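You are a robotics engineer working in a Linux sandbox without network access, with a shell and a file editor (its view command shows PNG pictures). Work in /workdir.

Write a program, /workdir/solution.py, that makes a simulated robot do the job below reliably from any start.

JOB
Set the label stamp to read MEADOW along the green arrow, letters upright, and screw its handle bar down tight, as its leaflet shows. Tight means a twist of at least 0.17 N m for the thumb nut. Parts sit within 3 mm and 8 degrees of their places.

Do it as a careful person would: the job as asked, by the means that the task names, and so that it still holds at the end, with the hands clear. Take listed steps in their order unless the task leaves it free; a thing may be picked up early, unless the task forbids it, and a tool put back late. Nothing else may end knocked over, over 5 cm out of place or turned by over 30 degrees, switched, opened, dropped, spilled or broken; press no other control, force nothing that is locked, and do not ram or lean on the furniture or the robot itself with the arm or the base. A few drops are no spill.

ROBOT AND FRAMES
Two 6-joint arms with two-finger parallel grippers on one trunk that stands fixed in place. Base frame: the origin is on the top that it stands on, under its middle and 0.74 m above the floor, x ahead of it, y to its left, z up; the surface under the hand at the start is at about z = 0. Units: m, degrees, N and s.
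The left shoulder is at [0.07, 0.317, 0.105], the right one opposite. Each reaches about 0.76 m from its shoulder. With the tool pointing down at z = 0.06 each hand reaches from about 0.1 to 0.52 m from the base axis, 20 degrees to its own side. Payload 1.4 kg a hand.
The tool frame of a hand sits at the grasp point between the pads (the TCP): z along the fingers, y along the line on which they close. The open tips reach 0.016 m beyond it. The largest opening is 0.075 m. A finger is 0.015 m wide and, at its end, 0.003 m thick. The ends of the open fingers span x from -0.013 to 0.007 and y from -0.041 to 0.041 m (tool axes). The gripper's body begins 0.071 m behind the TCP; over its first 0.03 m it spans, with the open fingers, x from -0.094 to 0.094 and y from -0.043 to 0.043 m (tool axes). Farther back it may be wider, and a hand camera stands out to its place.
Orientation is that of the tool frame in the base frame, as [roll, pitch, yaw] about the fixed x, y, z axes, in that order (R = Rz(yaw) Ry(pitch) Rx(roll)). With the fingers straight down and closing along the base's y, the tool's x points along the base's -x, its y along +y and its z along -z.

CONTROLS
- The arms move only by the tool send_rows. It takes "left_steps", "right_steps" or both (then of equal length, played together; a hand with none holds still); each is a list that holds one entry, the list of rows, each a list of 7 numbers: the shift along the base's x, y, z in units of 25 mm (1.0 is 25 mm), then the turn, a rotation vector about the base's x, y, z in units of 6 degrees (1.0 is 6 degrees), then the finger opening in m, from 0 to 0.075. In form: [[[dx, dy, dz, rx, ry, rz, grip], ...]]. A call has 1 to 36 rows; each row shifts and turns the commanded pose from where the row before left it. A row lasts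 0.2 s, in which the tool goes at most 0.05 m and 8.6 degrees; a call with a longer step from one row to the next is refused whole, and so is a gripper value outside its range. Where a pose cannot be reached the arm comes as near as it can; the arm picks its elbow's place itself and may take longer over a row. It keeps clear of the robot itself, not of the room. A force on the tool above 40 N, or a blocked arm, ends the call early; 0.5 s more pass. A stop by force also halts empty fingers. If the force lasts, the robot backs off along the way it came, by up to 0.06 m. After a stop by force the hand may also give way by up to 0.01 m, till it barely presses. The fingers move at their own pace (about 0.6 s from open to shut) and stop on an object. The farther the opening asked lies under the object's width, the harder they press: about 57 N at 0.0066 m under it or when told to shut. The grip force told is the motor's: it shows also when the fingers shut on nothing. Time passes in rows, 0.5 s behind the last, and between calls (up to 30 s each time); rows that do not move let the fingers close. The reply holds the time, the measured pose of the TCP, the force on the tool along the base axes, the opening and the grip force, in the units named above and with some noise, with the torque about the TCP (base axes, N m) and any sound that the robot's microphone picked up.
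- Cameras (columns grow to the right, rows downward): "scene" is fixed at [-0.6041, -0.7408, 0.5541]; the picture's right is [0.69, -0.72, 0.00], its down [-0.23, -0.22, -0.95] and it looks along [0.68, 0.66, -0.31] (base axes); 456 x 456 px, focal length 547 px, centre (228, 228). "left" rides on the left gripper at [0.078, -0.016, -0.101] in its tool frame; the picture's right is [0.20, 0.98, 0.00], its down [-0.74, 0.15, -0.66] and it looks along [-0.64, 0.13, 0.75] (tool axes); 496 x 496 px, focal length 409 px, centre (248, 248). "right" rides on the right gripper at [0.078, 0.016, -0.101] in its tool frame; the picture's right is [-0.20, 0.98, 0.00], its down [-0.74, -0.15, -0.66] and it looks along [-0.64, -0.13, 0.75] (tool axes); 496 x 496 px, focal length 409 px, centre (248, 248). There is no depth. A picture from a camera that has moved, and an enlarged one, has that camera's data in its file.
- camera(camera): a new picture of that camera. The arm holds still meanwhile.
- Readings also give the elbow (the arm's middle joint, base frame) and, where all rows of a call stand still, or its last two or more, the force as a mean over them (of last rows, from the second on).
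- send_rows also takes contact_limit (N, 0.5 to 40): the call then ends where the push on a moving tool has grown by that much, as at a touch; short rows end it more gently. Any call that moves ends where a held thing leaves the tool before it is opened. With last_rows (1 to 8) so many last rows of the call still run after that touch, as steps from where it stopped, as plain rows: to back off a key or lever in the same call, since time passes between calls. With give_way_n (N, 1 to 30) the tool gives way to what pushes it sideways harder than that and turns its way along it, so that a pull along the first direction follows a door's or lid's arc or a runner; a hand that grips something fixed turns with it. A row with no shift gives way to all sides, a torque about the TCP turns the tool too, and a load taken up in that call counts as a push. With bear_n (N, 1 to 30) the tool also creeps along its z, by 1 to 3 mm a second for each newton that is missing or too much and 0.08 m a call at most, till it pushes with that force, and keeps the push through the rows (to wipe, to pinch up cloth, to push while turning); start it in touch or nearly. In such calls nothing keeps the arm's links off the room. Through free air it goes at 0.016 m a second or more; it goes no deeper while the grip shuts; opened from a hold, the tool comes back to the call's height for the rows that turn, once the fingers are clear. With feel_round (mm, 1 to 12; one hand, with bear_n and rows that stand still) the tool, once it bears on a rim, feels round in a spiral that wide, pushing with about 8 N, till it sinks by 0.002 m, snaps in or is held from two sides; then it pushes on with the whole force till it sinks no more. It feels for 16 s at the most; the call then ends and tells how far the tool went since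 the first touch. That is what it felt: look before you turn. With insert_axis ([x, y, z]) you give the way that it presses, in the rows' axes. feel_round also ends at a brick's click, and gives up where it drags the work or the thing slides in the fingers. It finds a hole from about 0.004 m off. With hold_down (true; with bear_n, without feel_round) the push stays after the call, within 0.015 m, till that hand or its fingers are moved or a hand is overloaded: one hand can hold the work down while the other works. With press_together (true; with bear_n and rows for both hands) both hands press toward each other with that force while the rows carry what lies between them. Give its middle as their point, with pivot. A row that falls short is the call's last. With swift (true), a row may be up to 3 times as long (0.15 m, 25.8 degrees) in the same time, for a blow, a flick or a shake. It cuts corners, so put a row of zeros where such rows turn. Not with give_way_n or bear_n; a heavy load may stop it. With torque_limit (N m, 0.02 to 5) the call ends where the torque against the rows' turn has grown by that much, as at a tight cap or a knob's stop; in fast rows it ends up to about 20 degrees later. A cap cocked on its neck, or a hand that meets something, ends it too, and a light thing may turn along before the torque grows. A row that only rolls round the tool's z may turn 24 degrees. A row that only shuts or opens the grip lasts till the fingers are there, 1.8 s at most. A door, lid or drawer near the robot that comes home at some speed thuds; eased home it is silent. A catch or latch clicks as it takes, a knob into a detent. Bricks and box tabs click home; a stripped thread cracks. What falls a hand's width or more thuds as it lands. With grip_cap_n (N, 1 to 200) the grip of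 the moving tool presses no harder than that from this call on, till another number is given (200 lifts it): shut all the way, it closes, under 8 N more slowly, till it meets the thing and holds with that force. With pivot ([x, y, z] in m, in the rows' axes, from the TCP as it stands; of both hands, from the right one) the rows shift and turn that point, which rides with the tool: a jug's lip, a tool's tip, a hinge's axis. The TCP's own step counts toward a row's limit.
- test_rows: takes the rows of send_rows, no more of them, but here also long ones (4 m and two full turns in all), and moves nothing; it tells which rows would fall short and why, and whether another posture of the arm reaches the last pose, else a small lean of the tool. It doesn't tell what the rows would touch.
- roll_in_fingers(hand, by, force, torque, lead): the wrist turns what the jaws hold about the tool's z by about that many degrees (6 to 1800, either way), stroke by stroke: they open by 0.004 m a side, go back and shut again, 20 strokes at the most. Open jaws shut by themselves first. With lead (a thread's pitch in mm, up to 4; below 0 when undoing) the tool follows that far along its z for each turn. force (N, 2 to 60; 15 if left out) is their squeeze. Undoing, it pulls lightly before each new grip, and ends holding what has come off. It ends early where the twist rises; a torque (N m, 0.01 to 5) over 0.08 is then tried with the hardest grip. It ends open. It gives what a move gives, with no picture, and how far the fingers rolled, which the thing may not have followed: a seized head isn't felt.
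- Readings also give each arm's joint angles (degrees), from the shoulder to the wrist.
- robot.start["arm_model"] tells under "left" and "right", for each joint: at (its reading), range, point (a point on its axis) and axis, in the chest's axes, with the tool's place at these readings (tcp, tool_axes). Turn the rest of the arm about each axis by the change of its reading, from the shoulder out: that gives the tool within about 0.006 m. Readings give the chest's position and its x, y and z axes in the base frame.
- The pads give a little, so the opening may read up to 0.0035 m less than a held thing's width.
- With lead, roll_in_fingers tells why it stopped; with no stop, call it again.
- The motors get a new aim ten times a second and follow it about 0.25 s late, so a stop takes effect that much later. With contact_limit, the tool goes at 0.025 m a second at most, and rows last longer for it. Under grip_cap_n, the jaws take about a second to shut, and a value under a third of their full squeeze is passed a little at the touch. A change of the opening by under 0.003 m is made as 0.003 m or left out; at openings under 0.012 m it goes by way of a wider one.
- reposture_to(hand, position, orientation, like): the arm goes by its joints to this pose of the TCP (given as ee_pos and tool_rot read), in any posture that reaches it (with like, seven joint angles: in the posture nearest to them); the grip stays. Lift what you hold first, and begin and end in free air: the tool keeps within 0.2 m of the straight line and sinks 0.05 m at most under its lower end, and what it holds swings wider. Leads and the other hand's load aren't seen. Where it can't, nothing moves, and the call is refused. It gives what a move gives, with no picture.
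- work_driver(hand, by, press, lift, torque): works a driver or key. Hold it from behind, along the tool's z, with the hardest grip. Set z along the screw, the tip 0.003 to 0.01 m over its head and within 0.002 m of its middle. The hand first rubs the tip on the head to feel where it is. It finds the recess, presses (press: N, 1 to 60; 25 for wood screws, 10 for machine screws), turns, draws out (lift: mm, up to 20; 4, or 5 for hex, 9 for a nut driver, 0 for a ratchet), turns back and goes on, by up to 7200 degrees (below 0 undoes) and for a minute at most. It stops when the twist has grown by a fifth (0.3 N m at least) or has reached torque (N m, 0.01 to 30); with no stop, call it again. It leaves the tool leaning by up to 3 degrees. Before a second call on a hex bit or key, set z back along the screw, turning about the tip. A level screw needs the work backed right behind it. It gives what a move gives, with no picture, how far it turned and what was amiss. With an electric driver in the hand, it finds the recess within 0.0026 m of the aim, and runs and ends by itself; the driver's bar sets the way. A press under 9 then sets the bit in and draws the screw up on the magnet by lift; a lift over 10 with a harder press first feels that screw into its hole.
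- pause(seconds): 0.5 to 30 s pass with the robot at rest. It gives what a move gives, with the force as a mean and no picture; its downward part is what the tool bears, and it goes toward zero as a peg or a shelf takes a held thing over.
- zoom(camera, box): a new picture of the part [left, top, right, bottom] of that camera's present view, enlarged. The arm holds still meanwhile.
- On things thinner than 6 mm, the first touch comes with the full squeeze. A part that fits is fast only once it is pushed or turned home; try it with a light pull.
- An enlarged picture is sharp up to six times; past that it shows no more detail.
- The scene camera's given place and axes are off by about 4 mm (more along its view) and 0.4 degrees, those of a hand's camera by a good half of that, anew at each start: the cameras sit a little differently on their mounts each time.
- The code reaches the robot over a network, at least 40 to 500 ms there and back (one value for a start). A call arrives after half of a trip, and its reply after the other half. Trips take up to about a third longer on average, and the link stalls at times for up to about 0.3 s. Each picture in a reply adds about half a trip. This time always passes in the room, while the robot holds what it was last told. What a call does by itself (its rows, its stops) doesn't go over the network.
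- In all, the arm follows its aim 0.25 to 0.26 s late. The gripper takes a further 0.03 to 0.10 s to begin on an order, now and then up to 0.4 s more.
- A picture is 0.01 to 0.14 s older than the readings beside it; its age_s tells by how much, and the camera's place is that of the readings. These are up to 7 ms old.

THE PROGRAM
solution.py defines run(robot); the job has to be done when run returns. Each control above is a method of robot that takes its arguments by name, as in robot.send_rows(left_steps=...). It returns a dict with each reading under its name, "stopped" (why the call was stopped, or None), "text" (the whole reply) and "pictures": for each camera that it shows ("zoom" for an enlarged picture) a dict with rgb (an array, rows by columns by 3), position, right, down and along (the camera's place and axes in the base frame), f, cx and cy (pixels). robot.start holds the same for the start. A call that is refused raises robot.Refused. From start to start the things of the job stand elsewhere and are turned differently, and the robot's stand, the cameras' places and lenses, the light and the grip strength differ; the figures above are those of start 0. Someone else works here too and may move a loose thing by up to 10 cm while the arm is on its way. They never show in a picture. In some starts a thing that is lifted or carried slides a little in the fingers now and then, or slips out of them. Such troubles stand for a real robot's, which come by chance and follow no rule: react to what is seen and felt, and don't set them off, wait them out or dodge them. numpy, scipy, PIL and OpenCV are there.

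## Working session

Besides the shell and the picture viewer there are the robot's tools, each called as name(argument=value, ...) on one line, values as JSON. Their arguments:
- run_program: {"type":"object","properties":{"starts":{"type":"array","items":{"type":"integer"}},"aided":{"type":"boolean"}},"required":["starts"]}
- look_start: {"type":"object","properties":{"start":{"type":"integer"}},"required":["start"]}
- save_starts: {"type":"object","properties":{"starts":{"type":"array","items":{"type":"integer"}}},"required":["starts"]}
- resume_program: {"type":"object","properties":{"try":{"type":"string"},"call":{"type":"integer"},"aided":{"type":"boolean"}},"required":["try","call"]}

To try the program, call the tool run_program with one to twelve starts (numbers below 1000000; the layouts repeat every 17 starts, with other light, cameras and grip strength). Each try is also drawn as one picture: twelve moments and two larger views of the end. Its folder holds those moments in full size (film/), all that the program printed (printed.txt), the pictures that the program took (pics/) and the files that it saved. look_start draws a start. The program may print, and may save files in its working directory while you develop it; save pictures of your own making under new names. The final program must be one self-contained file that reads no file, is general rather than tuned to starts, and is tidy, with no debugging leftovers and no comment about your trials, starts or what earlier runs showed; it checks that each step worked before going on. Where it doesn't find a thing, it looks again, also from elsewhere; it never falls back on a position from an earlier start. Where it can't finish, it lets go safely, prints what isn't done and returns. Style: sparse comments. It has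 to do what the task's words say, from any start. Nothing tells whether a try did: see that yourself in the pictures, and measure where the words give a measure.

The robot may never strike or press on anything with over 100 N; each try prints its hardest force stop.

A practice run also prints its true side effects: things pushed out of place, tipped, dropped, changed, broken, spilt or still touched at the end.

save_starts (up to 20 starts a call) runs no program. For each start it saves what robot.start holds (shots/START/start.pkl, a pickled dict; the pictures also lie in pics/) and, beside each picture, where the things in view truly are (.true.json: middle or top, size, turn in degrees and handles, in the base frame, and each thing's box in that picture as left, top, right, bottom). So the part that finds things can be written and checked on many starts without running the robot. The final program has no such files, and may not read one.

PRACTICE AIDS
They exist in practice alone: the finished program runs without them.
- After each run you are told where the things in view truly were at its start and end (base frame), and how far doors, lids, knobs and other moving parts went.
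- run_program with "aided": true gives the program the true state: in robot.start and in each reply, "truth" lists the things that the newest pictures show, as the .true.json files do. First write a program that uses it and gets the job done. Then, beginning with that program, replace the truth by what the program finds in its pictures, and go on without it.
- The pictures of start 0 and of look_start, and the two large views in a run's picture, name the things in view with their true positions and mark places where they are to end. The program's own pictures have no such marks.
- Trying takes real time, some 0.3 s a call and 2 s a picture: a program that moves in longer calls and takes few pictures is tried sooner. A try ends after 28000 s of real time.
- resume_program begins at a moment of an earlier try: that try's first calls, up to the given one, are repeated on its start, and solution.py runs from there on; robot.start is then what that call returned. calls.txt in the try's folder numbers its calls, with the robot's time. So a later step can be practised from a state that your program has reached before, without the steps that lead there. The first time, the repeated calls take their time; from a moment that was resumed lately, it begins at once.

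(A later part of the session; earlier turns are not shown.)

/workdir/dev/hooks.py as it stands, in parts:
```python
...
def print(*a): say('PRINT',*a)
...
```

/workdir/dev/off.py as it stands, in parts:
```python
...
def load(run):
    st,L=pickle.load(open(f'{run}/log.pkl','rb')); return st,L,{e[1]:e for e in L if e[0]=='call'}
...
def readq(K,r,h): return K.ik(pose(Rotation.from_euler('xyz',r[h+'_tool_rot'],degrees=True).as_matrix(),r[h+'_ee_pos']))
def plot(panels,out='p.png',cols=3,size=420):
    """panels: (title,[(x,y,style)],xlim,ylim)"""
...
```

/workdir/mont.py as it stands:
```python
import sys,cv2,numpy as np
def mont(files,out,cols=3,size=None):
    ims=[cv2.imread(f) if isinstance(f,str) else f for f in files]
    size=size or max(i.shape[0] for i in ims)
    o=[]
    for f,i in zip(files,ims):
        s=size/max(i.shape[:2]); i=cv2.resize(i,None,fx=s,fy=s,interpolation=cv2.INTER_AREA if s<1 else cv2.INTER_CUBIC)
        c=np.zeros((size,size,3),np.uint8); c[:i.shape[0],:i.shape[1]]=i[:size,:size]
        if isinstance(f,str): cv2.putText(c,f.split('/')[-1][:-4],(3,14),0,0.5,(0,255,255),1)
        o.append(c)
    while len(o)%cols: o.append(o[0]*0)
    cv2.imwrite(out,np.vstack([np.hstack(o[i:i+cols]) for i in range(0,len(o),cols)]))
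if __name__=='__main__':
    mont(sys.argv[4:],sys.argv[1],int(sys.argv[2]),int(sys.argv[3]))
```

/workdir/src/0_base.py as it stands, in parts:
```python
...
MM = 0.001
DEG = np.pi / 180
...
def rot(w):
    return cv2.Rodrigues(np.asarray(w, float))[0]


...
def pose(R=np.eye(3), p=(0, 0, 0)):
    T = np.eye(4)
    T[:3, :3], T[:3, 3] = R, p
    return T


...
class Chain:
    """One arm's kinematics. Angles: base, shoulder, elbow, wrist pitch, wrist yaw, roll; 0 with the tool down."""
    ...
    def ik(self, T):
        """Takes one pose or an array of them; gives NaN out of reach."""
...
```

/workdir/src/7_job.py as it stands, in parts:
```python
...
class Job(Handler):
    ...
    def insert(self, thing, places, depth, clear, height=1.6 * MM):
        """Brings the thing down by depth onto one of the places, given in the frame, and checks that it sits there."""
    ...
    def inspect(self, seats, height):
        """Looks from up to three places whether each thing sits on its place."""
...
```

```bash
cd /workdir; grep -v "noid\|PRINT\|STEP free" runs/017_start25/trace.txt | cut -c1-170 | awk '/STEP set_letter letter D/{f=1} f' | head -70; ls runs/017_start25 | head -8
```

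```text
[243 391s] STEP set_letter letter D
[244 391s] barred left 10 [5, 6, 7, 8, 9] [ 28. -20.  57. -22. -11.  31.] row 6: the arm would meet the robot's body; short by 0.006 m and 4.0 d
[245 391s] barred left 10 [5, 6, 7, 8, 9] [ 28. -20.  58. -22. -11.  31.] row 6: the arm would meet the robot's body; short by 0.007 m and 5.0 d
[246 391s] barred left 10 [5, 6, 7, 8, 9] [ 33.  -7.  55. -22. -14.  24.] row 6: the arm would meet the robot's body; short by 0.003 m and 2.0 d
[247 391s] barred left 10 [5, 6, 7, 8, 9] [ 33.  -8.  55. -22. -14.  25.] row 6: the arm would meet the robot's body; short by 0.005 m and 3.0 d
[248 391s] barred left 10 [6, 7, 8, 9] [-26.   3.  46. -20.   1.  -3.] row 7: the arm would meet the robot's body; short by 0.05 m and 0.0 de
[249 391s] barred left 10 [5, 6, 7, 8, 9] [-26.   2.  46. -20.   1.  -3.] row 6: the arm would meet the robot's body; short by 0.003 m and 1.0 d
[250 391s] barred left 10 [8, 9] [-26.  14.  42. -17.   2.  -3.] row 9: the arm would meet the robot's body; short by 0.015 m and 0.0 d
[251 391s] barred left 10 [6, 7, 8, 9] [-26.  13.  42. -17.   2.  -3.] row 7: the arm would meet the robot's body; short by 0.026 m and 0.0 d
[252 391s] PLAN letter D left at [0.14 0.29 0.02] up [ 0. -0.  1.] head -28 lean -40 ('stop', array([0.38, 0.31]), array([0., 0., 1.])) 1.9s
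[254 396s] SHORT ["left hand out of reach, approached as far as the arm can: row 16 (row 16: the arm would meet the robot's body; short by 0.006 m and 5.0 degrees)"]
[254 396s] SETBACK the left arm fell short
[255 398s] STEP set_letter letter D
[257 399s] barred left 10 [2, 3, 4, 5, 6, 7, 8, 9] [ 28. -19.  57. -22. -11.  31.] row 3: the arm would meet the robot's body; short by 0.002 m and 6.0 d
[258 399s] barred left 10 [2, 3, 4, 5, 6, 7, 8, 9] [ 28. -20.  58. -22. -11.  31.] row 3: the arm would meet the robot's body; short by 0.003 m and 8.0 d
[259 399s] barred left 10 [2, 3, 4, 5, 6, 8, 9] [ 33.  -7.  55. -22. -14.  24.] row 3: the arm would meet the robot's body; short by 0.002 m and 5.0 d
[260 399s] barred left 10 [2, 3, 4, 5, 6, 8, 9] [ 33.  -8.  55. -22. -14.  25.] row 3: the arm would meet the robot's body; short by 0.003 m and 8.0 d
[261 399s] barred left 10 [6, 7, 8, 9] [-26.   3.  46. -20.   1.  -3.] row 7: the arm would meet the robot's body; short by 0.05 m and 0.0 de
[262 399s] barred left 10 [3, 4, 5, 6, 7, 8, 9] [-26.   2.  46. -20.   2.  -3.] row 4: the arm would meet the robot's body; short by 0.006 m and 3.0 d
[263 399s] barred left 10 [8, 9] [-26.  14.  42. -17.   2.  -3.] row 9: the arm would meet the robot's body; short by 0.015 m and 0.0 d
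[264 399s] barred left 10 [6, 7, 8, 9] [-26.  13.  42. -17.   2.  -3.] row 7: the arm would meet the robot's body; short by 0.028 m and 0.0 d
[265 399s] PLAN letter D left at [0.14 0.29 0.02] up [ 0. -0.  1.] head -28 lean -40 ('stop', array([0.38, 0.31]), array([0., 0., 1.])) 2.5s
[267 404s] see l letter D ok 1.00 n102 [-1.8 -0.4  1.  -0.1  0.5  0.3]
[268 405s] SHORT ["left hand out of reach, approached as far as the arm can: row 2 (row 2: the arm would meet the robot's body; short by 0.005 m and 1.0 degrees)"]
[268 405s] SETBACK the left arm fell short
[269 406s] STEP set_letter letter D
[271 408s] barred left 10 [0, 1, 2, 3, 4, 5, 6, 7] [ 28. -20.  57. -22. -11.  31.] row 1: the arm would meet the robot's body; short by 0.006 m and 13.0 
[272 408s] barred left 10 [0, 1, 2, 3, 4, 5, 6, 7] [ 28. -20.  58. -22. -11.  31.] row 1: the arm would meet the robot's body; short by 0.006 m and 13.0 
[273 408s] barred left 10 [0, 1, 2, 3, 4, 5, 6, 8] [ 33.  -7.  55. -22. -13.  24.] row 1: the arm would meet the robot's body; short by 0.006 m and 12.0 
[274 408s] barred left 10 [0, 1, 2, 3, 4, 5, 6, 8] [ 33.  -8.  55. -21. -14.  25.] row 1: the arm would meet the robot's body; short by 0.006 m and 12.0 
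[275 408s] barred left 10 [5, 6, 7, 8, 9] [-26.   3.  46. -20.   1.  -3.] row 6: the arm would meet the robot's body; short by 0.004 m and 2.0 d
[276 408s] barred left 10 [3, 4, 5, 6, 7, 8, 9] [-26.   2.  46. -20.   2.  -3.] row 4: the arm would meet the robot's body; short by 0.006 m and 3.0 d
[277 408s] barred left 10 [6, 7, 8, 9] [-26.  14.  42. -17.   2.  -3.] row 7: the arm would meet the robot's body; short by 0.009 m and 0.0 d
[278 408s] barred left 10 [6, 7, 8, 9] [-26.  13.  42. -17.   2.  -3.] row 7: the arm would meet the robot's body; short by 0.035 m and 0.0 d
[278 408s] SETBACK no grasp brings the letter D to its place
[279 410s] STEP set_letter letter D
[281 410s] see l letter D ok 0.97 n102 [ 0.1 -0.   0.4 -0.  -0.2 -0. ]
[281 410s] ADOPT letter D True [0.14 0.29 0.02] [ 0. -0.  1.] -28
[282 410s] barred left 10 [0, 1, 2, 3, 4, 5, 6, 7] [ 28. -20.  58. -22. -11.  31.] row 1: the arm would meet the robot's body; short by 0.006 m and 13.0 
[283 410s] barred left 10 [0, 1, 2, 3, 4, 5, 6, 7] [ 28. -21.  58. -21. -11.  31.] row 1: the arm would meet the robot's body; short by 0.006 m and 13.0 
[284 410s] barred left 10 [0, 1, 2, 3, 4, 5, 6, 8] [ 33.  -7.  55. -22. -14.  24.] row 1: the arm would meet the robot's body; short by 0.006 m and 12.0 
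[285 410s] barred left 10 [0, 1, 2, 3, 4, 5, 6, 8] [ 33.  -8.  56. -21. -14.  25.] row 1: the arm would meet the robot's body; short by 0.006 m and 12.0 
[286 410s] barred left 10 [4, 5, 6, 7, 8, 9] [-26.   3.  46. -20.   1.  -3.] row 5: the arm would meet the robot's body; short by 0.005 m and 3.0 d
[287 410s] barred left 10 [3, 4, 5, 6, 7, 8, 9] [-26.   2.  46. -20.   1.  -3.] row 4: the arm would meet the robot's body; short by 0.006 m and 3.0 d
[288 410s] barred left 10 [6, 7, 8, 9] [-26.  14.  42. -17.   2.  -2.] row 7: the arm would meet the robot's body; short by 0.018 m and 0.0 d
[289 410s] barred left 10 [6, 7, 8, 9] [-26.  13.  42. -17.   2.  -2.] row 7: the arm would meet the robot's body; short by 0.036 m and 0.0 d
[289 410s] SETBACK no grasp brings the letter D to its place
[290 413s] STEP set_letter letter D
[292 413s] see l letter D ok 0.96 n102 [ 0.1 -0.   0.1 -0.  -0.2 -0. ]
[292 413s] ADOPT letter D True [0.14 0.29 0.02] [ 0. -0.  1.] -28
[293 413s] barred left 10 [0, 1, 2, 3, 4, 5, 6, 7] [ 28. -20.  58. -22. -11.  31.] row 1: the arm would meet the robot's body; short by 0.006 m and 13.0 
[294 413s] barred left 10 [0, 1, 2, 3, 4, 5, 6, 7] [ 28. -21.  58. -21. -11.  31.] row 1: the arm would meet the robot's body; short by 0.006 m and 13.0 
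[295 413s] barred left 10 [0, 1, 2, 3, 4, 5, 6, 8] [ 33.  -7.  55. -22. -14.  24.] row 1: the arm would meet the robot's body; short by 0.006 m and 12.0 
[296 413s] barred left 10 [0, 1, 2, 3, 4, 5, 6, 8] [ 33.  -8.  56. -21. -14.  25.] row 1: the arm would meet the robot's body; short by 0.006 m and 12.0 
[297 413s] barred left 10 [4, 5, 6, 7, 8, 9] [-26.   3.  46. -20.   1.  -3.] row 5: the arm would meet the robot's body; short by 0.005 m and 3.0 d
[298 413s] barred left 10 [3, 4, 5, 6, 7, 8, 9] [-26.   2.  46. -20.   1.  -3.] row 4: the arm would meet the robot's body; short by 0.006 m and 3.0 d
[299 413s] barred left 10 [6, 7, 8, 9] [-26.  14.  42. -17.   2.  -2.] row 7: the arm would meet the robot's body; short by 0.018 m and 0.0 d
[300 413s] barred left 10 [6, 7, 8, 9] [-26.  13.  42. -17.   2.  -2.] row 7: the arm would meet the robot's body; short by 0.036 m and 0.0 d
[300 413s] SETBACK no grasp brings the letter D to its place
[301 417s] STEP set_letter letter D
[303 417s] see l letter D ok 0.96 n102 [ 0.1 -0.   0.1 -0.  -0.2  0. ]
[303 417s] ADOPT letter D True [0.14 0.29 0.02] [ 0. -0.  1.] -28
[304 417s] barred left 10 [0, 1, 2, 3, 4, 5, 6, 7] [ 28. -20.  58. -22. -11.  31.] row 1: the arm would meet the robot's body; short by 0.006 m and 13.0 
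[305 417s] barred left 10 [0, 1, 2, 3, 4, 5, 6, 7] [ 28. -21.  58. -21. -11.  31.] row 1: the arm would meet the robot's body; short by 0.006 m and 13.0 
[306 417s] barred left 10 [0, 1, 2, 3, 4, 5, 6, 8] [ 33.  -7.  55. -22. -14.  24.] row 1: the arm would meet the robot's body; short by 0.006 m and 12.0 
[307 417s] barred left 10 [0, 1, 2, 3, 4, 5, 6, 8] [ 33.  -8.  56. -21. -14.  25.] row 1: the arm would meet the robot's body; short by 0.006 m and 12.0 
[308 417s] barred left 10 [4, 5, 6, 7, 8, 9] [-26.   3.  46. -20.   1.  -3.] row 5: the arm would meet the robot's body; short by 0.005 m and 3.0 d
[309 417s] barred left 10 [3, 4, 5, 6, 7, 8, 9] [-26.   2.  46. -20.   1.  -3.] row 4: the arm would meet the robot's body; short by 0.006 m and 3.0 d
[310 417s] barred left 10 [6, 7, 8, 9] [-26.  14.  42. -17.   2.  -2.] row 7: the arm would meet the robot's body; short by 0.018 m and 0.0 d
[311 417s] barred left 10 [6, 7, 8, 9] [-26.  13.  42. -17.   2.  -2.] row 7: the arm would meet the robot's body; short by 0.037 m and 0.0 d
calls.txt
d0009_letterM_NOID.jpg
d0010_letterE.jpg
d0011_handlebar_NOID.jpg
d0011_letterA.jpg
d0011_letterholder.jpg
d0011_stampframe.jpg
d0013_handlebar_NOID.jpg
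```

```bash
cd /workdir; grep -v "noid\|PRINT\|STEP free" runs/017_start21/trace.txt | cut -c1-190 | awk '/STEP set_nut thumb nut 2/{f=1} f' | grep -v "see . stamp\|see . handle" | head -120
```

```text
[525 880s] STEP set_nut thumb nut 2
[527 880s] PLAN thumb nut 2 right at [ 0.19 -0.03  0.01] up [-0.  0.  1.] head -26 lean 0 goal 0.4s
[530 886s] see r thumb nut 2 ok 0.95 n93 [-1.6  1.5  0.  -0.  -0.  -1.9]
[532 889s] see r thumb nut 2 ok 0.96 n94 [-0.6  0.8  0.5  0.2 -0.   0. ]
[535 893s] settle 3 moves [-1.2  1.6  0.9  0.4  0.1 -1.3] -> [ 0.6 -0.4  0.4  0.  -0.3 -0.1]
[539 897s] hold thumb nut 2 0.96 w23.6 [ 0.2 -0.2 -0.4] [0.1 0.3 0. ]
[544 907s] hold thumb nut 2 1.00 w23.6 [ 0.  0. -0.] [-0.1 -0.1  0. ]
[551 917s] settle 6 moves [ 1.  -0.1 -6.1 -0.  -0.  -0.2] -> [-0.1 -0.9 -6.8 -0.3  0.2 -0.2]
[553 917s] hold thumb nut 2 1.00 w23.6 [ 0.  0. -0.] [0. 0. 0.]
[556 922s] settle 3 moves [-1.2  0.1 -6.3 -0.2  0.2 -0.2] -> [ 0.  -0.6 -5.9 -0.4  0.1  0. ]
[558 922s] hold thumb nut 2 0.96 w23.6 [-0.1 -0.   0.1] [ 0.  -0.1  0. ]
[558 922s] settle 0 moves [ 0.3 -0.9 -6.  -0.4  0.1 -0. ] -> [ 0.3 -0.9 -6.  -0.4  0.1 -0. ]
[561 926s] hold thumb nut 2 0.98 w23.6 [ 0.1  0.  -0.2] [-0.5  0.6 -0. ]
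[561 926s] push z 35.4 calls 3 None
[564 930s] sightfail r stamp frame 1.00 n18
[565 930s] see r thumb nut 2 ok 0.87 n94 [0.1 0.  0.4 0.8 0.3 0. ]
[565 930s] SITS thumb nut 2 True [0.1 0.  0.4 0.8 0.3 0. ]
[565 930s] STEP screw thumb nut 2
[565 930s] circle right 224 lean 0
[569 932s] see r thumb nut 2 ok 0.86 n94 [-0.  -0.  -0.1 -0.1  0.  -0. ]
[569 932s] NUT [-85.   -0.1  35.5]
[572 935s] see r thumb nut 2 ok 0.93 n94 [-0.1 -0.  -0.  -0.1 -0.  -0. ]
[572 935s] NUT [-85.   -0.   35.4]
[572 935s] settle 0 moves [ 0.4  0.4  0.2  0.1 -0.2  0.1] -> [ 0.4  0.4  0.2  0.1 -0.2  0.1]
[580 963s] see r thumb nut 2 ok 0.97 n94 [ 0.  -0.1 -0.7 -0.1  0.  -0. ]
[580 963s] NUT [-85.1   0.   34.8]
[582 966s] settle 2 moves [ 0.8  2.3  3.1  0.4 -0.2 -0.1] -> [-0.2 -0.3 -0.7 -0.   0.1 -0.1]
[590 995s] see r thumb nut 2 ok 0.98 n94 [-0.1  0.1 -0.5  0.   0.1 -0. ]
[590 995s] NUT [-85.1   0.1  34.2]
[593 1000s] settle 3 moves [ 0.4  3.8  3.5  0.4 -0.3  0.7] -> [ 0.8  0.2  0.3  0.2  0.3 -0.1]
[601 1027s] see r thumb nut 2 ok 0.95 n94 [-0.1 -0.1 -0.6 -0.1  0.1 -0. ]
[601 1027s] NUT [-85.1   0.1  33.7]
[608 1038s] settle 7 moves [ 0.9  2.3  5.5  0.4 -0.2  0.3] -> [-0.1  0.4  0.5 -0.8  0.1 -0.1]
[616 1065s] see r thumb nut 2 ok 0.94 n94 [ 0.1  0.  -0.7 -0.1  0.1 -0. ]
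[616 1065s] NUT [-85.1   0.1  33. ]
[623 1075s] settle 7 moves [ 0.6  2.7  5.2  0.2 -0.2  0.9] -> [ 2.4  3.   2.7  0.6 -0.5 -0. ]
[631 1103s] see r thumb nut 2 ok 0.94 n94 [-0.  -0.  -0.7  0.1 -0.  -0. ]
[631 1103s] NUT [-85.1   0.1  32.4]
[634 1108s] settle 3 moves [ 1.8  2.3  5.1  0.4 -0.2  0.3] -> [ 0.4  0.7  0.5  0.1 -0.  -0.1]
[642 1134s] see r thumb nut 2 ok 0.93 n94 [ 0.1 -0.  -0.7 -0.1  0.  -0. ]
[642 1134s] NUT [-85.1   0.1  31.8]
[649 1144s] settle 7 moves [ 2.6  2.8  5.   0.2 -0.3  0.8] -> [ 2.   1.6  2.3  0.2 -0.2 -0. ]
[657 1170s] see r thumb nut 2 ok 0.94 n94 [-0.1  0.  -0.6  0.2  0.1 -0. ]
[657 1170s] NUT [-85.    0.1  31.3]
[664 1181s] settle 7 moves [ 3.   2.7  5.6  0.4 -0.4  0.4] -> [ 2.7  3.4  4.2  0.6 -0.4  0.3]
[672 1206s] sightfail r handle bar 1.00 n92
[672 1206s] see r thumb nut 2 ok 0.95 n94 [ 0.  -0.1 -0.8 -0.1 -0.   0. ]
[672 1206s] NUT [-85.    0.2  30.7]
[679 1216s] settle 7 moves [ 3.7  3.4  5.2  0.2 -0.2  0.4] -> [ 2.8  2.4  2.6  0.1 -0.2 -0.2]
[687 1242s] see r thumb nut 2 ok 0.95 n94 [-0.2 -0.3 -1.6  0.2 -0.5 -0. ]
[687 1242s] NUT [-85.2   0.4  29.2]
[694 1252s] settle 7 moves [12.2 -1.3  6.6 -0.5 -2.2  0.2] -> [10.5  1.8  6.3  0.5 -2.1 -0.3]
[695 1256s] SETBACK missed the thumb nut 2
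[698 1261s] STEP screw thumb nut 2
[698 1261s] circle right 224 lean 0
[702 1263s] sightfail r handle bar 1.00 n97
[702 1263s] see r thumb nut 2 ok 0.88 n94 [ 0.4  0.  -0.1  0.1 -0.2  0. ]
[702 1263s] NUT [-85.2   0.2  29.2]
[705 1266s] see r thumb nut 2 ok 0.95 n94 [ 0.3  0.2  0.8 -0.1  0.4 -0. ]
[705 1266s] NUT [-85.   -0.1  30.4]
[712 1276s] settle 7 moves [ 3.9  1.   0.5 -0.   0.5 -0.8] -> [ 3.7  3.1  2.5  0.2 -0.  -0.4]
[720 1300s] see r thumb nut 2 ok 0.95 n94 [ 0.1  0.1 -0.4 -0.1  0.1 -0. ]
[720 1300s] NUT [-84.9  -0.1  29.9]
[727 1311s] settle 7 moves [1.9 3.9 4.3 0.3 0.1 0.5] -> [ 3.1  3.5  3.7  0.4 -0.3  0.2]
[729 1320s] STOPPED send_rows stopped in row 20 (right hand): the held thing left the tool; the commanded pose is now the measured one
[729 1320s] SETBACK the right arm stopped in row 20 (right hand): the held thing left the tool; the commanded pose is now the measured one
[733 1326s] STEP screw thumb nut 2
[733 1326s] circle right 224 lean 0
[737 1332s] see r thumb nut 2 ok 0.90 n94 [ 0.1  0.  -0.2  0.3 -0.2 -0. ]
[737 1332s] NUT [-84.9  -0.2  29.8]
[740 1335s] see r thumb nut 2 ok 0.96 n94 [ 0.1 -0.1 -0.3  0.   0.1  0. ]
[740 1335s] NUT [-85.   -0.2  29.5]
[743 1340s] settle 3 moves [-1.1  2.8  1.5  0.4 -0.3  0.6] -> [-0.7  0.5  0.7  0.9  0.5 -0.2]
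[745 1344s] STOPPED send_rows stopped in row 4 (right hand): the torque grew by the amount asked; the commanded pose is now the measured one
[750 1350s] sightfail r handle bar 0.97 n89
[750 1350s] see r thumb nut 2 ok 0.96 n94 [-0.1  0.3  0.3 -0.4 -0.3 -0. ]
[750 1350s] NUT [-84.9  -0.1  29.6]
[751 1352s] settle 1 moves [-2.1 -2.1 -4.4 -0.6  0.6 -0.2] -> [-0.6  0.1  1.6  0.1 -0.1 -0. ]
[769 1371s] tighten 0.39 turned 21.9 w 0.0232 [0.17, 0.19, 0.21, 0.2, 0.21, 0.25, 0.29, 0.28, 0.32, 0.33, 0.28, 0.36, 0.29, 0.35, 0.31, 0.41, 0.36]
[772 1376s] STEP screw thumb nut 1
[772 1376s] circle right 228 lean 0
[775 1380s] see r thumb nut 1 ok 0.88 n94 [ 0.1  0.1 -0.4 -0.2  0.   0. ]
[775 1380s] NUT [84.8 -0.2 29.3]
[778 1384s] see r thumb nut 1 ok 0.93 n93 [ 0.1 -0.  -0.1 -0.2  0.   0. ]
[778 1384s] NUT [84.8 -0.2 29.3]
[781 1388s] settle 3 moves [-0.8 -1.  -2.2 -0.1  0.2  0.1] -> [-0.4 -0.6  1.2 -0.   0.2  0. ]
[785 1394s] tighten 0.35 turned 1.8 w 0.0232 [0.32, 0.35, 0.36]
[788 1398s] STEP park right
[789 1403s] STEP park left
[789 1403s] leaflet (array([ 0.52, -0.14]), -87) holder True
```

```bash
cd /workdir; cat dev/layouts.py dev/aims.py; python3 - <<'E'
exec(open('dev/off.py').read())
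st,L,C=load('runs/017_start25')
for h in ('left','right'):
    K=Chain(st,h); print(K.low,K.high); print(K.points,K.tcp)
for t in st['truth']: print(t['name'],np.round(t['centre'],3),t.get('yaw'))
E
grep "ADOPT letter D\|ADOPT.*True" runs/017_start25/trace.txt | head -20; python3 dev/aims.py runs/017_start21 right 672-695
```

```text
import json,pickle,glob
import numpy as np
out={}
for s in range(17):
    T=[]
    for f in ('scene','left','right'):
        for t in json.load(open(f'shots/{s}/pics/000_{f}.true.json'))['things']:
            if not any(u['name']==t['name'] and u['centre']==t['centre'] for u in T): T.append(t)
    out[s]=T; n=[t['name'] for t in T]
    print(s,[n.count(k) for k in('letter block','thumb nut','handle bar','stamp frame','letter holder','stamp leaflet')])
exec(open('/workdir/dev/off.py').read())
st,L,C=load('runs/'+sys.argv[1]); h=sys.argv[2]; want=set()
for a in sys.argv[3:]:
    a=[int(x) for x in a.split('-')]; want|=set(range(a[0],a[-1]+1))
T=None;K=Chain(st,h)
for n,e in C.items():
    if e[2]=='reposture_to' and e[3]['hand']==h:
        T=pose(Rotation.from_euler('xyz',e[3]['orientation'],degrees=True).as_matrix(),e[3]['position'])
        if n in want: print(n,'reposture')
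    if e[2]=='send_rows' and h+'_steps' in e[3] and T is not None:
        for r in e[3][h+'_steps'][0]: T=pose(rot(np.array(r[3:6])*6*DEG)@T[:3,:3],T[:3,3]+np.array(r[:3])*.025)
        r=e[4]; q=readq(K,r,h)
        if n in want: print(n,f"{r['t']:.1f}",len(e[3][h+'_steps'][0]),'q',q.round(1),'q-aim',(q-K.ik(T)).round(1),'dp',((np.array(r[h+'_ee_pos'])-T[:3,3])/MM).round(1),'F',r[h+'_contact_force'],r[h+'_wrist_torque'],r[h+'_grip_width'],r['stopped'] or '')
[-173.  -88.  -62. -178.  -88. -118.] [148. 118.  85.  -2.  88. 118.]
[[0.06 0.3  0.06]
 [0.08 0.3  0.11]
 [0.08 0.3  0.37]
 [0.32 0.3  0.43]
 [0.32 0.3  0.36]
 [0.32 0.3  0.36]] [0.28 0.3  0.19]
[-148.  -88.  -62. -178.  -88. -118.] [173. 118.  85.  -2.  88. 118.]
[[ 0.06 -0.3   0.06]
 [ 0.08 -0.3   0.11]
 [ 0.08 -0.3   0.37]
 [ 0.32 -0.3   0.43]
 [ 0.32 -0.3   0.36]
 [ 0.32 -0.3   0.36]] [ 0.28 -0.3   0.19]
letter block [ 0.17 -0.03  0.02] -71.0
letter block [0.4  0.15 0.02] 164.0
letter block [0.15 0.29 0.02] -30.0
letter block [0.17 0.07 0.02] -130.0
letter block [0.2  0.39 0.02] 82.0
handle bar [0.12 0.04 0.03] 89.0
thumb nut [ 0.37 -0.21  0.01] 152.0
thumb nut [ 0.26 -0.33  0.01] 130.0
letter holder [0.29 0.26 0.01] -90.0
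stamp leaflet [0.56 0.06 0.13] -88.0
stamp frame [0.3  0.01 0.04] -90.0
toy lantern [ 0.19 -0.56  0.05] -90.0
peg holder [ 0.19 -0.65  0.01] -90.0
[10 15s] ADOPT letter E True [0.41 0.14 0.02] [0. 0. 1.] 162
[11 15s] ADOPT letter A True [0.41 0.06 0.02] [-0. -0.  1.] 75
[11 15s] ADOPT stamp frame True [0.32 0.   0.04] [-0.  0.  1.] -92
[11 15s] ADOPT letter holder True [0.31 0.25 0.01] [ 0. -0.  1.] 88
[17 31s] ADOPT letter D True [0.16 0.28 0.02] [ 0. -0.  1.] -30
[21 38s] ADOPT letter W True [0.22 0.39 0.02] [-0.  0.  1.] 82
[25 45s] ADOPT letter O True [0.19 0.07 0.02] [-0.  0.  1.] -130
[32 60s] ADOPT letter M True [ 0.19 -0.03  0.02] [-0. -0.  1.] -72
[39 74s] ADOPT thumb nut 1 True [ 0.38 -0.22  0.01] [ 0. -0.  1.] 1
[42 81s] ADOPT thumb nut 2 True [ 0.27 -0.33  0.01] [-0. -0.  1.] 1
[58 135s] ADOPT handle bar True [0.12 0.05 0.03] [-0.  0.  1.] -89
[281 410s] ADOPT letter D True [0.14 0.29 0.02] [ 0. -0.  1.] -28
[292 413s] ADOPT letter D True [0.14 0.29 0.02] [ 0. -0.  1.] -28
[303 417s] ADOPT letter D True [0.14 0.29 0.02] [ 0. -0.  1.] -28
[314 420s] ADOPT letter D True [0.14 0.29 0.02] [ 0. -0.  1.] -28
[325 423s] ADOPT letter D True [0.14 0.29 0.02] [ 0. -0.  1.] -28
[336 426s] ADOPT letter D True [0.14 0.29 0.02] [ 0. -0.  1.] -28
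[347 430s] ADOPT letter D True [0.14 0.29 0.02] [ 0. -0.  1.] -28
[358 433s] ADOPT letter D True [0.14 0.29 0.02] [ 0. -0.  1.] -28
[369 436s] ADOPT letter D True [0.14 0.29 0.02] [ 0. -0.  1.] -28Traceback (most recent call last):
  File "/workdir/dev/aims.py", line 2, in <module>
    st,L,C=load('runs/'+sys.argv[1]); h=sys.argv[2]; want=set()
           ~~~~^^^^^^^^^^^^^^^^^^^^^
  File "<string>", line 9, in load
FileNotFoundError: [Errno 2] No such file or directory: 'runs/runs/017_start21/log.pkl'
```

```bash
cd /workdir; ls runs/017_start25 | grep -v "^d0"; ls runs/017_start25/film | head -20; ls runs/017_start21 | grep "d06[6-9]"
```

```text
calls.txt
film
film.png
log.pkl
pics
printed.txt
solution.py
trace.txt
00_0s.png
01_31s.png
02_52s.png
03_81s.png
04_111s.png
05_139s.png
06_171s.png
07_219s.png
08_257s.png
09_318s.png
10_379s.png
11_445s.png
d0672_handlebar_FAIL.jpg
d0672_handlebar_NOSIGHT.jpg
d0672_stampframe.jpg
d0672_thumbnut2.jpg
d0687_handlebar.jpg
d0687_stampframe.jpg
d0687_thumbnut2.jpg
```

```bash
cd /workdir; python3 dev/aims.py 017_start21 right 672-695 | cut -c1-230; python3 -c "
import sys; sys.path.insert(0,'.')
from mont import mont
import inspect; print(inspect.getsource(mont))"
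```

```text
673 1208.2 4 q [ 51.2  28.2 -10.7 -18.9   1.1 103.5] q-aim [ 0.3 -0.7  1.7 -1.3  0.  -0.3] dp [-2.9 -0.5 -3.3] F [-0.4, -0.8, 0.5] [0.03, 0.02, 0.01] 0.0412 
674 1209.5 4 q [ 51.4  28.2  -9.8 -19.7   0.7 103.5] q-aim [ 0.2 -0.   1.4 -0.7  0.3 -0.1] dp [-3.5 -0.9 -6.1] F [2.4, 2.5, 0.0] [-0.03, 0.01, 0.0] 0.0412 
675 1210.9 4 q [ 51.2  28.2 -10.8 -18.9   1.2 103.5] q-aim [ 0.2 -0.6  1.7 -1.3  0.2 -0.3] dp [-2.8 -0.1 -3.3] F [0.1, 1.1, 1.1] [0.01, -0.02, 0.0] 0.0412 
676 1212.3 4 q [ 51.5  28.   -9.4 -20.    0.5 103.1] q-aim [ 0.3 -0.2  1.9 -1.1  0.1 -0.4] dp [-4.2 -1.5 -6.8] F [1.8, 2.7, 1.7] [0.01, 0.02, 0.0] 0.0412 
677 1213.7 4 q [ 51.4  28.1 -10.3 -19.3   1.  103.6] q-aim [ 0.4 -0.7  2.2 -1.7  0.1 -0.2] dp [-4.   0.2 -4.8] F [0.3, -1.0, -0.7] [-0.01, 0.0, 0.01] 0.0412 
678 1215.1 4 q [ 51.4  28.3 -10.5 -19.    1.1 103.4] q-aim [ 0.4 -0.6  1.9 -1.4  0.2 -0.3] dp [-4.2  0.4 -4.6] F [1.1, 1.1, 0.4] [0.0, -0.01, 0.0] 0.0412 
679 1216.5 4 q [ 51.3  28.3 -10.5 -19.    1.1 103.6] q-aim [ 0.4 -0.6  1.9 -1.4  0.2 -0.2] dp [-4.   0.3 -4.6] F [-1.4, 0.0, -0.4] [0.01, 0.0, -0.01] 0.0412 
680 1218.5 2 q [ 51.3  28.3 -10.5 -19.6   1.2 103.7] q-aim [ 0.4 -0.6  1.9 -2.   0.2 -0.1] dp [-2.6  2.5 -4.5] F [1.3, 1.4, 0.0] [-0.03, 0.05, 0.02] 0.0244 
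681 1228.7 36 q [ 39.5  29.4 -12.  -19.7  -0.1 -94.1] q-aim [ 0.5  0.1  1.7 -1.6  0.   1.3] dp [-3.7  1.5 -8.1] F [2.6, 1.6, 2.0] [-0.05, -0.04, 0.05] 0.0244 
682 1230.5 6 q [  39.6   28.    -9.7  -20.1    0.5 -104.8] q-aim [ 0.2 -0.6  1.6 -1.6 -0.5 -0.1] dp [-0.3 -0.2 -3.4] F [1.5, 0.6, 0.7] [0.0, -0.05, 0.0] 0.0244 
683 1231.7 2 q [  39.6   28.    -9.7  -20.1    0.5 -104.8] q-aim [ 0.2 -0.6  1.6 -1.6 -0.5 -0.1] dp [-0.3 -0.4 -3.5] F [0.2, 1.2, 1.1] [-0.01, -0.01, 0.0] 0.0424 
684 1240.0 36 q [ 51.7  30.1 -12.6 -19.    2.7  92.7] q-aim [ 0.4  0.5  1.8 -1.2  0.7 -1.6] dp [ -6.6  -0.  -12.3] F [2.2, 3.1, 1.1] [0.01, -0.02, -0.05] 0.0416 
685 1241.8 6 q [ 51.8  28.2  -9.7 -19.3   2.7 102.8] q-aim [ 0.6 -0.6  2.3 -1.   1.7 -0.6] dp [-10.8   1.   -7.1] F [0.6, 0.4, 0.8] [0.04, 0.04, 0.01] 0.0416 
688 1243.9 4 q [ 51.6  28.3  -9.7 -19.1   2.5 102.9] q-aim [ 0.8 -0.4  2.3 -1.1  2.  -0.9] dp [-12.2   2.4  -9.2] F [-0.7, 0.4, 0.0] [0.03, 0.03, -0.01] 0.0412 
689 1245.3 4 q [ 51.6  28.3  -9.8 -18.8   2.4 103.4] q-aim [ 0.8 -0.3  2.2 -0.8  2.1 -0.6] dp [-12.9   2.6  -9.1] F [0.2, 0.7, -0.8] [0.01, 0.06, 0.01] 0.0412 
690 1246.7 4 q [ 51.6  28.3  -9.8 -18.9   2.3 103.4] q-aim [ 0.8 -0.3  2.2 -0.8  2.  -0.6] dp [-12.8   2.6  -9.1] F [-0.6, 0.6, -0.2] [0.07, 0.03, -0.01] 0.0416 
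691 1248.1 4 q [ 51.6  28.3  -9.8 -18.9   2.3 103.5] q-aim [ 0.8 -0.3  2.2 -0.8  2.  -0.6] dp [-12.9   2.7  -9.1] F [0.4, 0.6, 0.0] [0.03, 0.02, 0.0] 0.0416 
692 1249.5 4 q [ 51.6  28.6 -10.3 -18.4   2.3 103.5] q-aim [ 0.8 -0.   1.7 -0.3  2.  -0.6] dp [-12.8   2.7  -8.9] F [-1.5, -0.3, -0.2] [0.1, 0.05, -0.02] 0.0416 
693 1250.9 4 q [ 51.6  28.6 -10.3 -18.3   2.2 103.5] q-aim [ 0.8 -0.1  1.7 -0.2  1.9 -0.6] dp [-12.5   1.9  -8.5] F [1.1, 2.0, 1.7] [-0.04, 0.1, -0.03] 0.0416 
694 1252.3 4 q [ 51.6  28.6 -10.3 -18.4   2.1 103.4] q-aim [ 0.8 -0.1  1.7 -0.2  1.8 -0.7] dp [-12.6   1.3  -8.8] F [0.2, 2.4, -0.4] [0.04, 0.07, -0.02] 0.0416 
695 1256.0 2 q [ 52.5  28.6 -10.3 -20.5   5.3 103.9] q-aim [ 1.8 -0.1  1.7 -2.3  5.  -0.2] dp [-19.5  19.4  -9.8] F [-2.2, 5.5, -0.6] [0.05, 0.09, 0.01] 0.0 
def mont(files,out,cols=3,size=None):
    ims=[cv2.imread(f) if isinstance(f,str) else f for f in files]
    size=size or max(i.shape[0] for i in ims)
    o=[]
    for f,i in zip(files,ims):
        s=size/max(i.shape[:2]); i=cv2.resize(i,None,fx=s,fy=s,interpolation=cv2.INTER_AREA if s<1 else cv2.INTER_CUBIC)
        c=np.zeros((size,size,3),np.uint8); c[:i.shape[0],:i.shape[1]]=i[:size,:size]
        if isinstance(f,str): cv2.putText(c,f.split('/')[-1][:-4],(3,14),0,0.5,(0,255,255),1)
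        o.append(c)
    while len(o)%cols: o.append(o[0]*0)
    cv2.imwrite(out,np.vstack([np.hstack(o[i:i+cols]) for i in range(0,len(o),cols)]))
```

View /workdir/runs/017_start25/film/11_445s.png

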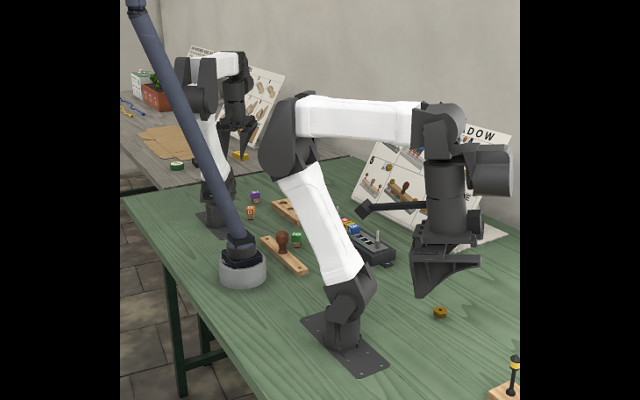

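```bash
cd /workdir; python3 dev/aims.py 017_start21 right 566-626 | cut -c1-135; python3 - <<'E'
exec(open('dev/off.py').read())
st,L,C=load('runs/017_start21')
for n in (573,574,575,576): print(n,{k:(v if 'steps' not in k else len(v[0])) for k,v in C[n][3].items()},C[n][4]['text'][:330])
E
```

```text
567 932.3 5 q [ 51.   29.  -19.6 -10.9   1.2 103.4] q-aim [-0.1 -0.  -0.6  0.5  0.1  0.2] dp [ 0.3 -0.1  2.8] F [-0.2, 0.8, 0.0] [0.0, 
570 935.1 8 q [ 51.1  29.  -13.3 -17.    1.2 103.2] q-aim [ 0.   0.  -0.   0.2  0.1 -0.1] dp [-0.8 -0.3 -0.1] F [-1.2, -1.1, -1.0] [0.0
573 938.7 2 q [ 51.1  29.1 -13.4 -16.9   1.2 103.2] q-aim [ 0.   0.1 -0.1  0.2  0.1 -0.1] dp [-0.6 -0.2  0.1] F [-1.1, -0.8, 0.0] [0.02
574 950.1 36 q [ 39.5  31.4 -16.7 -15.8   0.5 -90.7] q-aim [ 0.4  1.5 -1.5  1.3  0.5  1.3] dp [-3.7  3.  -3.6] F [1.9, 2.5, 1.7] [0.01,
575 952.1 7 q [  39.5   28.8  -12.6  -17.5    0.8 -104.5] q-aim [ 0.2  0.2 -0.2 -0.1 -0.2  0.4] dp [-0.1  1.3 -0.9] F [-1.3, 0.4, -0.3]
576 953.3 2 q [  39.5   28.9  -12.7  -17.4    0.8 -104.4] q-aim [ 0.2  0.3 -0.3 -0.  -0.2  0.5] dp [-0.2  1.2 -1. ] F [-1.2, -0.9, -0.1
577 961.1 36 q [ 51.2  31.1 -15.8 -16.3   1.2  91.9] q-aim [-0.2  1.4 -0.7  1.  -0.6 -1.9] dp [ 0.6 -4.7 -6.3] F [2.6, 3.3, 1.3] [-0.04
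578 962.9 6 q [ 51.1  29.  -12.5 -17.6   1.1 103.2] q-aim [ 0.   0.1  0.6 -0.4  0.1 -0.1] dp [-1.2 -0.7 -3.4] F [0.8, 0.3, -0.3] [0.01,
581 964.9 4 q [ 51.3  29.1 -12.7 -17.5   1.2 103. ] q-aim [0.1 0.3 0.5 0.  0.2 0. ] dp [-2.6 -0.9 -4.8] F [-0.6, 0.3, 0.7] [0.02, -0.02
582 966.3 4 q [ 51.2  29.1 -13.4 -17.2   1.1 103.1] q-aim [ 0.   0.3 -0.1  0.2  0.1  0.2] dp [-0.5 -0.2 -1.9] F [0.7, 1.7, -0.6] [0.0, 
583 968.7 2 q [ 51.1  29.  -13.4 -17.3   1.1 103.1] q-aim [-0.   0.3 -0.   0.2  0.1  0.2] dp [-0.5 -0.5 -1.9] F [1.2, 1.8, -0.2] [-0.02
584 982.5 36 q [ 39.6  30.5 -15.4 -16.4   0.3 -94.1] q-aim [ 0.4  1.2 -1.2  1.2  0.3  1.9] dp [-4.1  2.  -2.8] F [1.0, 2.6, 2.1] [0.06,
585 984.3 6 q [  39.6   28.5  -12.2  -17.7    0.8 -105. ] q-aim [ 0.3 -0.2  0.2 -0.2 -0.2  0.1] dp [-1.2  0.5 -0. ] F [-0.3, 0.1, 0.6] 
586 985.5 2 q [  39.6   28.5  -12.1  -17.7    0.8 -105. ] q-aim [ 0.3 -0.2  0.3 -0.2 -0.2  0.1] dp [-1.3  0.5 -0.1] F [-0.9, -1.0, -0.2
587 993.3 36 q [ 51.1  30.9 -15.  -16.9   1.2  91.8] q-aim [-0.2  1.1  0.1  0.4 -0.6 -1.8] dp [ 0.3 -5.6 -8. ] F [3.0, 2.3, 0.7] [-0.06
588 995.1 6 q [ 51.   29.  -12.2 -17.7   1.1 102.9] q-aim [-0.  -0.1  1.  -0.4  0.1 -0.2] dp [-1.8 -2.2 -3.8] F [0.6, -0.2, 0.0] [0.02,
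591 997.1 4 q [ 51.4  28.9 -12.8 -17.4   1.1 103.2] q-aim [0.1 0.2 0.3 0.2 0.1 0.1] dp [-2.1 -1.1 -3.1] F [1.4, -0.2, -0.3] [0.02, 0.0,
592 998.5 4 q [ 51.5  28.9 -12.9 -18.4   0.7 103.1] q-aim [ 0.2  0.3  0.  -0.5 -0.1 -0. ] dp [ 0.4  2.  -2.1] F [1.0, 0.7, -0.2] [0.0, 
593 999.9 4 q [ 51.5  28.9 -12.7 -17.6   0.8 103.1] q-aim [ 0.2  0.2  0.3  0.1 -0.   0. ] dp [-1.8 -0.5 -2.7] F [0.2, 1.2, -0.3] [0.01,
594 1002.6 2 q [ 51.5  28.8 -12.7 -17.7   0.8 103.1] q-aim [0.2 0.2 0.3 0.  0.  0.1] dp [-1.7 -0.1 -2.6] F [0.8, 1.5, -0.5] [-0.03, 0.0
595 1014.4 36 q [ 39.7  30.9 -15.6 -17.1  -0.  -90.2] q-aim [ 0.4  0.9 -0.4  0.2  0.1  1.9] dp [-3.   1.6 -4.7] F [2.2, 0.5, 2.0] [0.05
596 1016.4 7 q [  39.7   28.4  -11.6  -18.5    0.6 -104.7] q-aim [ 0.2 -0.2  0.7 -0.9 -0.4  0.2] dp [ 0.   0.5 -1.7] F [-0.2, -0.2, -0.
597 1017.6 2 q [  39.7   28.4  -11.6  -18.5    0.6 -104.7] q-aim [ 0.2 -0.2  0.7 -0.9 -0.4  0.2] dp [ 0.   0.6 -1.7] F [0.6, 0.5, 1.1] 
598 1025.4 36 q [ 51.2  30.8 -14.6 -17.1   1.2  91.9] q-aim [-0.2  1.1  0.4  0.4 -0.7 -1.8] dp [-0.5 -6.3 -8.7] F [2.4, 2.7, 0.9] [-0.0
599 1027.2 6 q [ 51.2  29.1 -11.9 -18.3   1.1 102.9] q-aim [ 0.1  0.1  1.2 -0.9  0.  -0.3] dp [-1.5 -0.8 -5.7] F [1.0, 2.0, -0.1] [0.0,
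602 1029.4 4 q [ 51.2  28.  -12.  -18.2   1.2 102.9] q-aim [ 0.1 -0.8  1.2 -0.6  0.1 -0.2] dp [-2.5 -1.4 -0. ] F [0.0, 0.8, 0.2] [0.03,
603 1030.8 4 q [ 51.2  28.2 -12.2 -17.9   1.2 103.5] q-aim [ 0.1 -0.7  1.1 -0.4  0.1  0.3] dp [-2.2 -1.6 -0.5] F [-0.5, -0.4, -0.7] [0.
604 1032.2 4 q [ 50.9  28.2 -11.9 -19.2   2.2 103.4] q-aim [ 0.3 -0.   0.5 -1.  -0.  -0.2] dp [-0.   2.8 -1.8] F [1.0, 1.4, 0.7] [0.05,
605 1033.5 4 q [ 50.9  28.2 -11.5 -18.7   2.  103.6] q-aim [ 0.2  0.1  0.7 -0.4 -0.   0. ] dp [-2.1 -0.3 -3.8] F [1.4, 0.6, 0.2] [-0.02
606 1034.9 4 q [ 51.5  28.1 -10.8 -19.8   1.  102.5] q-aim [ 0.3 -0.1  0.9 -1.   0.1 -0.5] dp [-1.8  1.2 -3.6] F [1.1, 1.6, 0.6] [-0.01
607 1036.3 4 q [ 51.2  28.4 -12.1 -18.    1.3 103.2] q-aim [ 0.1 -0.7  1.2 -0.8  0.3 -0. ] dp [-2.2 -0.3 -0.7] F [1.2, 1.4, 0.1] [0.0, 
608 1037.7 4 q [ 50.9  28.3 -11.8 -18.7   1.6 103.4] q-aim [ 0.1  0.   0.6 -0.7 -0.  -0. ] dp [-0.4  0.7 -2.5] F [0.9, 1.5, 0.9] [0.02,
609 1039.9 2 q [ 51.   28.3 -11.7 -18.7   1.6 103.4] q-aim [ 0.1 -0.   0.6 -0.7 -0.  -0. ] dp [-0.6  0.7 -2.6] F [2.0, 3.0, 1.7] [-0.03
610 1051.7 36 q [ 39.6  30.8 -15.3 -17.    0.1 -90.7] q-aim [ 0.5  0.8 -0.1  0.4  0.1  1.5] dp [-4.8  1.  -5. ] F [2.2, 3.1, 2.4] [0.01
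611 1053.9 7 q [  39.6   28.   -10.8  -18.8    0.7 -105.2] q-aim [ 0.2 -0.7  1.4 -1.1 -0.3 -0.2] dp [-1.6 -0.3 -1.6] F [-0.2, 0.0, -0.1
612 1055.1 2 q [  39.6   28.   -10.8  -18.8    0.7 -105.2] q-aim [ 0.2 -0.7  1.4 -1.1 -0.3 -0.2] dp [-1.7 -0.3 -1.6] F [-0.6, 0.5, 0.3]
613 1062.9 36 q [ 51.1  30.9 -14.6 -17.2   1.3  91.8] q-aim [-0.3  1.1  0.5  0.3 -0.6 -1.8] dp [-0.5 -6.6 -9.5] F [2.4, 3.9, 0.1] [-0.0
614 1064.7 6 q [ 51.2  28.8 -11.3 -18.7   1.1 102.6] q-aim [ 0.  -0.4  1.8 -1.1  0.  -0.5] dp [-2.2 -2.4 -5.4] F [0.6, 0.0, 0.1] [0.02,
617 1066.8 4 q [ 51.4  28.8 -11.4 -18.    1.2 103.3] q-aim [ 0.2  0.   1.4 -0.8  0.1 -0.2] dp [-3.3 -1.2 -6.7] F [-0.1, 0.4, -1.3] [-0.
618 1068.2 4 q [ 51.3  28.9 -12.3 -17.5   1.1 103.3] q-aim [ 0.2  0.1  0.5 -0.3  0.  -0.2] dp [-1.6  0.1 -2.6] F [1.0, 0.5, 1.3] [-0.02
619 1069.6 4 q [ 51.6  28.7 -12.  -18.1   0.3 103. ] q-aim [ 0.2 -0.1  0.7 -0.6 -0.1 -0.2] dp [-1.3  0.5 -2.1] F [2.0, 2.0, 1.1] [-0.01
620 1071.0 4 q [ 51.8  28.8 -11.4 -18.4  -0.2 102.9] q-aim [ 0.1  0.1  0.8 -0.6  0.  -0.1] dp [-1.4 -0.3 -4.1] F [1.3, 1.5, 1.1] [0.01,
621 1072.4 4 q [ 51.3  28.7 -11.7 -18.1   1.  103.3] q-aim [ 0.2 -0.1  1.1 -0.9 -0.1 -0.2] dp [-1.5 -0.1 -4.3] F [1.2, 1.5, 0.1] [-0.06
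622 1073.8 4 q [ 51.3  28.8 -11.9 -17.9   1.1 103.3] q-aim [ 0.3 -0.   1.  -0.8 -0.1 -0.3] dp [-1.9  0.3 -4.2] F [-0.3, 0.2, -0.6] [0.0
623 1075.2 4 q [ 51.2  28.8 -11.9 -17.6   1.1 103.4] q-aim [ 0.2 -0.   1.  -0.4 -0.  -0.2] dp [-2.5 -1.1 -4. ] F [1.2, 1.9, 0.2] [-0.03
624 1077.3 2 q [ 51.2  28.7 -11.7 -18.4   1.2 103.5] q-aim [ 0.2 -0.1  1.1 -1.3  0.  -0.1] dp [-0.8  1.2 -4.3] F [2.3, 3.3, 1.7] [-0.03
625 1090.4 36 q [ 39.5  30.6 -14.4 -17.9  -0.1 -90.9] q-aim [ 0.4  0.8  0.5 -0.4 -0.1  1. ] dp [-3.   1.1 -7.5] F [3.8, 3.4, 1.3] [-0.0
626 1092.3 7 q [  39.6   28.3  -10.6  -19.1    0.3 -104.9] q-aim [ 0.3 -0.2  1.1 -1.2 -0.6 -0.1] dp [-0.1 -0.2 -4. ] F [1.4, 1.5, 1.7] 
573 {'right_steps': 2, 'grip_cap_n': 10} t: 938.7
left_ee_pos: [0.1442, 0.4009, 0.1612]
left_tool_rot: [-180.0, 5.1, -129.9]
left_contact_force: [0.3, -0.3, 0.5]
left_mean force: [0.06, 0.01, 0.0]
left_wrist_torque: [0.0, -0.02, 0.0]
left_grip_width: 0.04
left_grasp_force: 0.0
left_joint angles: [-50.1, -24.9, 0.0, 114.9, 84.9, 90.0, 0.0]
left_elbow: [0.0021, 0.23, 0.3
574 {'right_steps': 36, 'torque_limit': 0.1} t: 950.1
left_ee_pos: [0.1442, 0.4009, 0.1612]
left_tool_rot: [-180.0, 5.1, -129.9]
left_contact_force: [0.0, -0.5, -0.8]
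left_wrist_torque: [0.04, 0.03, 0.03]
left_grip_width: 0.04
left_grasp_force: 0.1
left_joint angles: [-50.1, -24.9, 0.0, 114.9, 84.9, 90.0, 0.0]
left_elbow: [0.0021, 0.23, 0.3451]
right_ee_pos: [0.3515, -0.00
575 {'right_steps': 7, 'torque_limit': 0.1} t: 952.1
left_ee_pos: [0.1442, 0.4009, 0.1612]
left_tool_rot: [-180.0, 5.1, -129.9]
left_contact_force: [0.7, -0.6, -0.1]
left_wrist_torque: [-0.02, -0.02, 0.03]
left_grip_width: 0.04
left_grasp_force: 0.0
left_joint angles: [-50.1, -24.9, 0.0, 114.9, 84.9, 90.0, 0.0]
left_elbow: [0.0021, 0.23, 0.3451]
right_ee_pos: [0.352, -0.0
576 {'right_steps': 2} t: 953.3
left_ee_pos: [0.1442, 0.4009, 0.1612]
left_tool_rot: [-180.0, 5.1, -129.9]
left_contact_force: [-0.5, -0.3, -0.1]
left_mean force: [0.15, 0.22, -0.1]
left_wrist_torque: [-0.03, 0.02, 0.03]
left_grip_width: 0.04
left_grasp_force: 0.1
left_joint angles: [-50.1, -24.9, 0.0, 114.9, 84.9, 90.0, 0.0]
left_elbow: [0.0021, 0.23
```

```bash
cd /workdir; cat > dev/drift.py <<'E'
exec(open('/workdir/dev/off.py').read())
P=[]
for run in sys.argv[1:]:
  st,L,C=load('runs/'+run)
  for h in ('left','right'):
    T=None;K=Chain(st,h); D=[]; rep=[]
    for n,e in C.items():
        if e[2]=='reposture_to' and e[3]['hand']==h:
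            T=pose(Rotation.from_euler('xyz',e[3]['orientation'],degrees=True).as_matrix(),e[3]['position']); rep.append(n)
        if e[2]=='send_rows' and h+'_steps' in e[3] and T is not None:
            rows=e[3][h+'_steps'][0]
            for r in rows: T=pose(rot(np.array(r[3:6])*6*DEG)@T[:3,:3],T[:3,3]+np.array(r[:3])*.025)
            r=e[4]; q=readq(K,r,h)
            if len(rows)<36 and not r['stopped']: D.append([n,*((np.array(r[h+'_ee_pos'])-T[:3,3])/MM),*(q-K.ik(T))])
    D=np.array(D); print(run,h,rep)
    from scipy.ndimage import median_filter
    S=median_filter(D,(9,1))
    P.append((run+h+' dp',[(D[:,0],S[:,1],'r-'),(D[:,0],S[:,2],'g-'),(D[:,0],S[:,3],'b-'),(rep,[0]*len(rep),'k.')],(0,800),(-10,10)))
plot(P,'p.png',4,400)
E
python3 dev/drift.py 017_start21 017_start17 017_start5 017_start29
```

```text
017_start21 left [5]
017_start21 right [7, 497, 732, 747]
017_start17 left [4, 427, 607]
017_start17 right [6]
017_start5 left [4, 473]
017_start5 right [6, 640]
017_start29 left [4]
017_start29 right [6, 470, 652]
```

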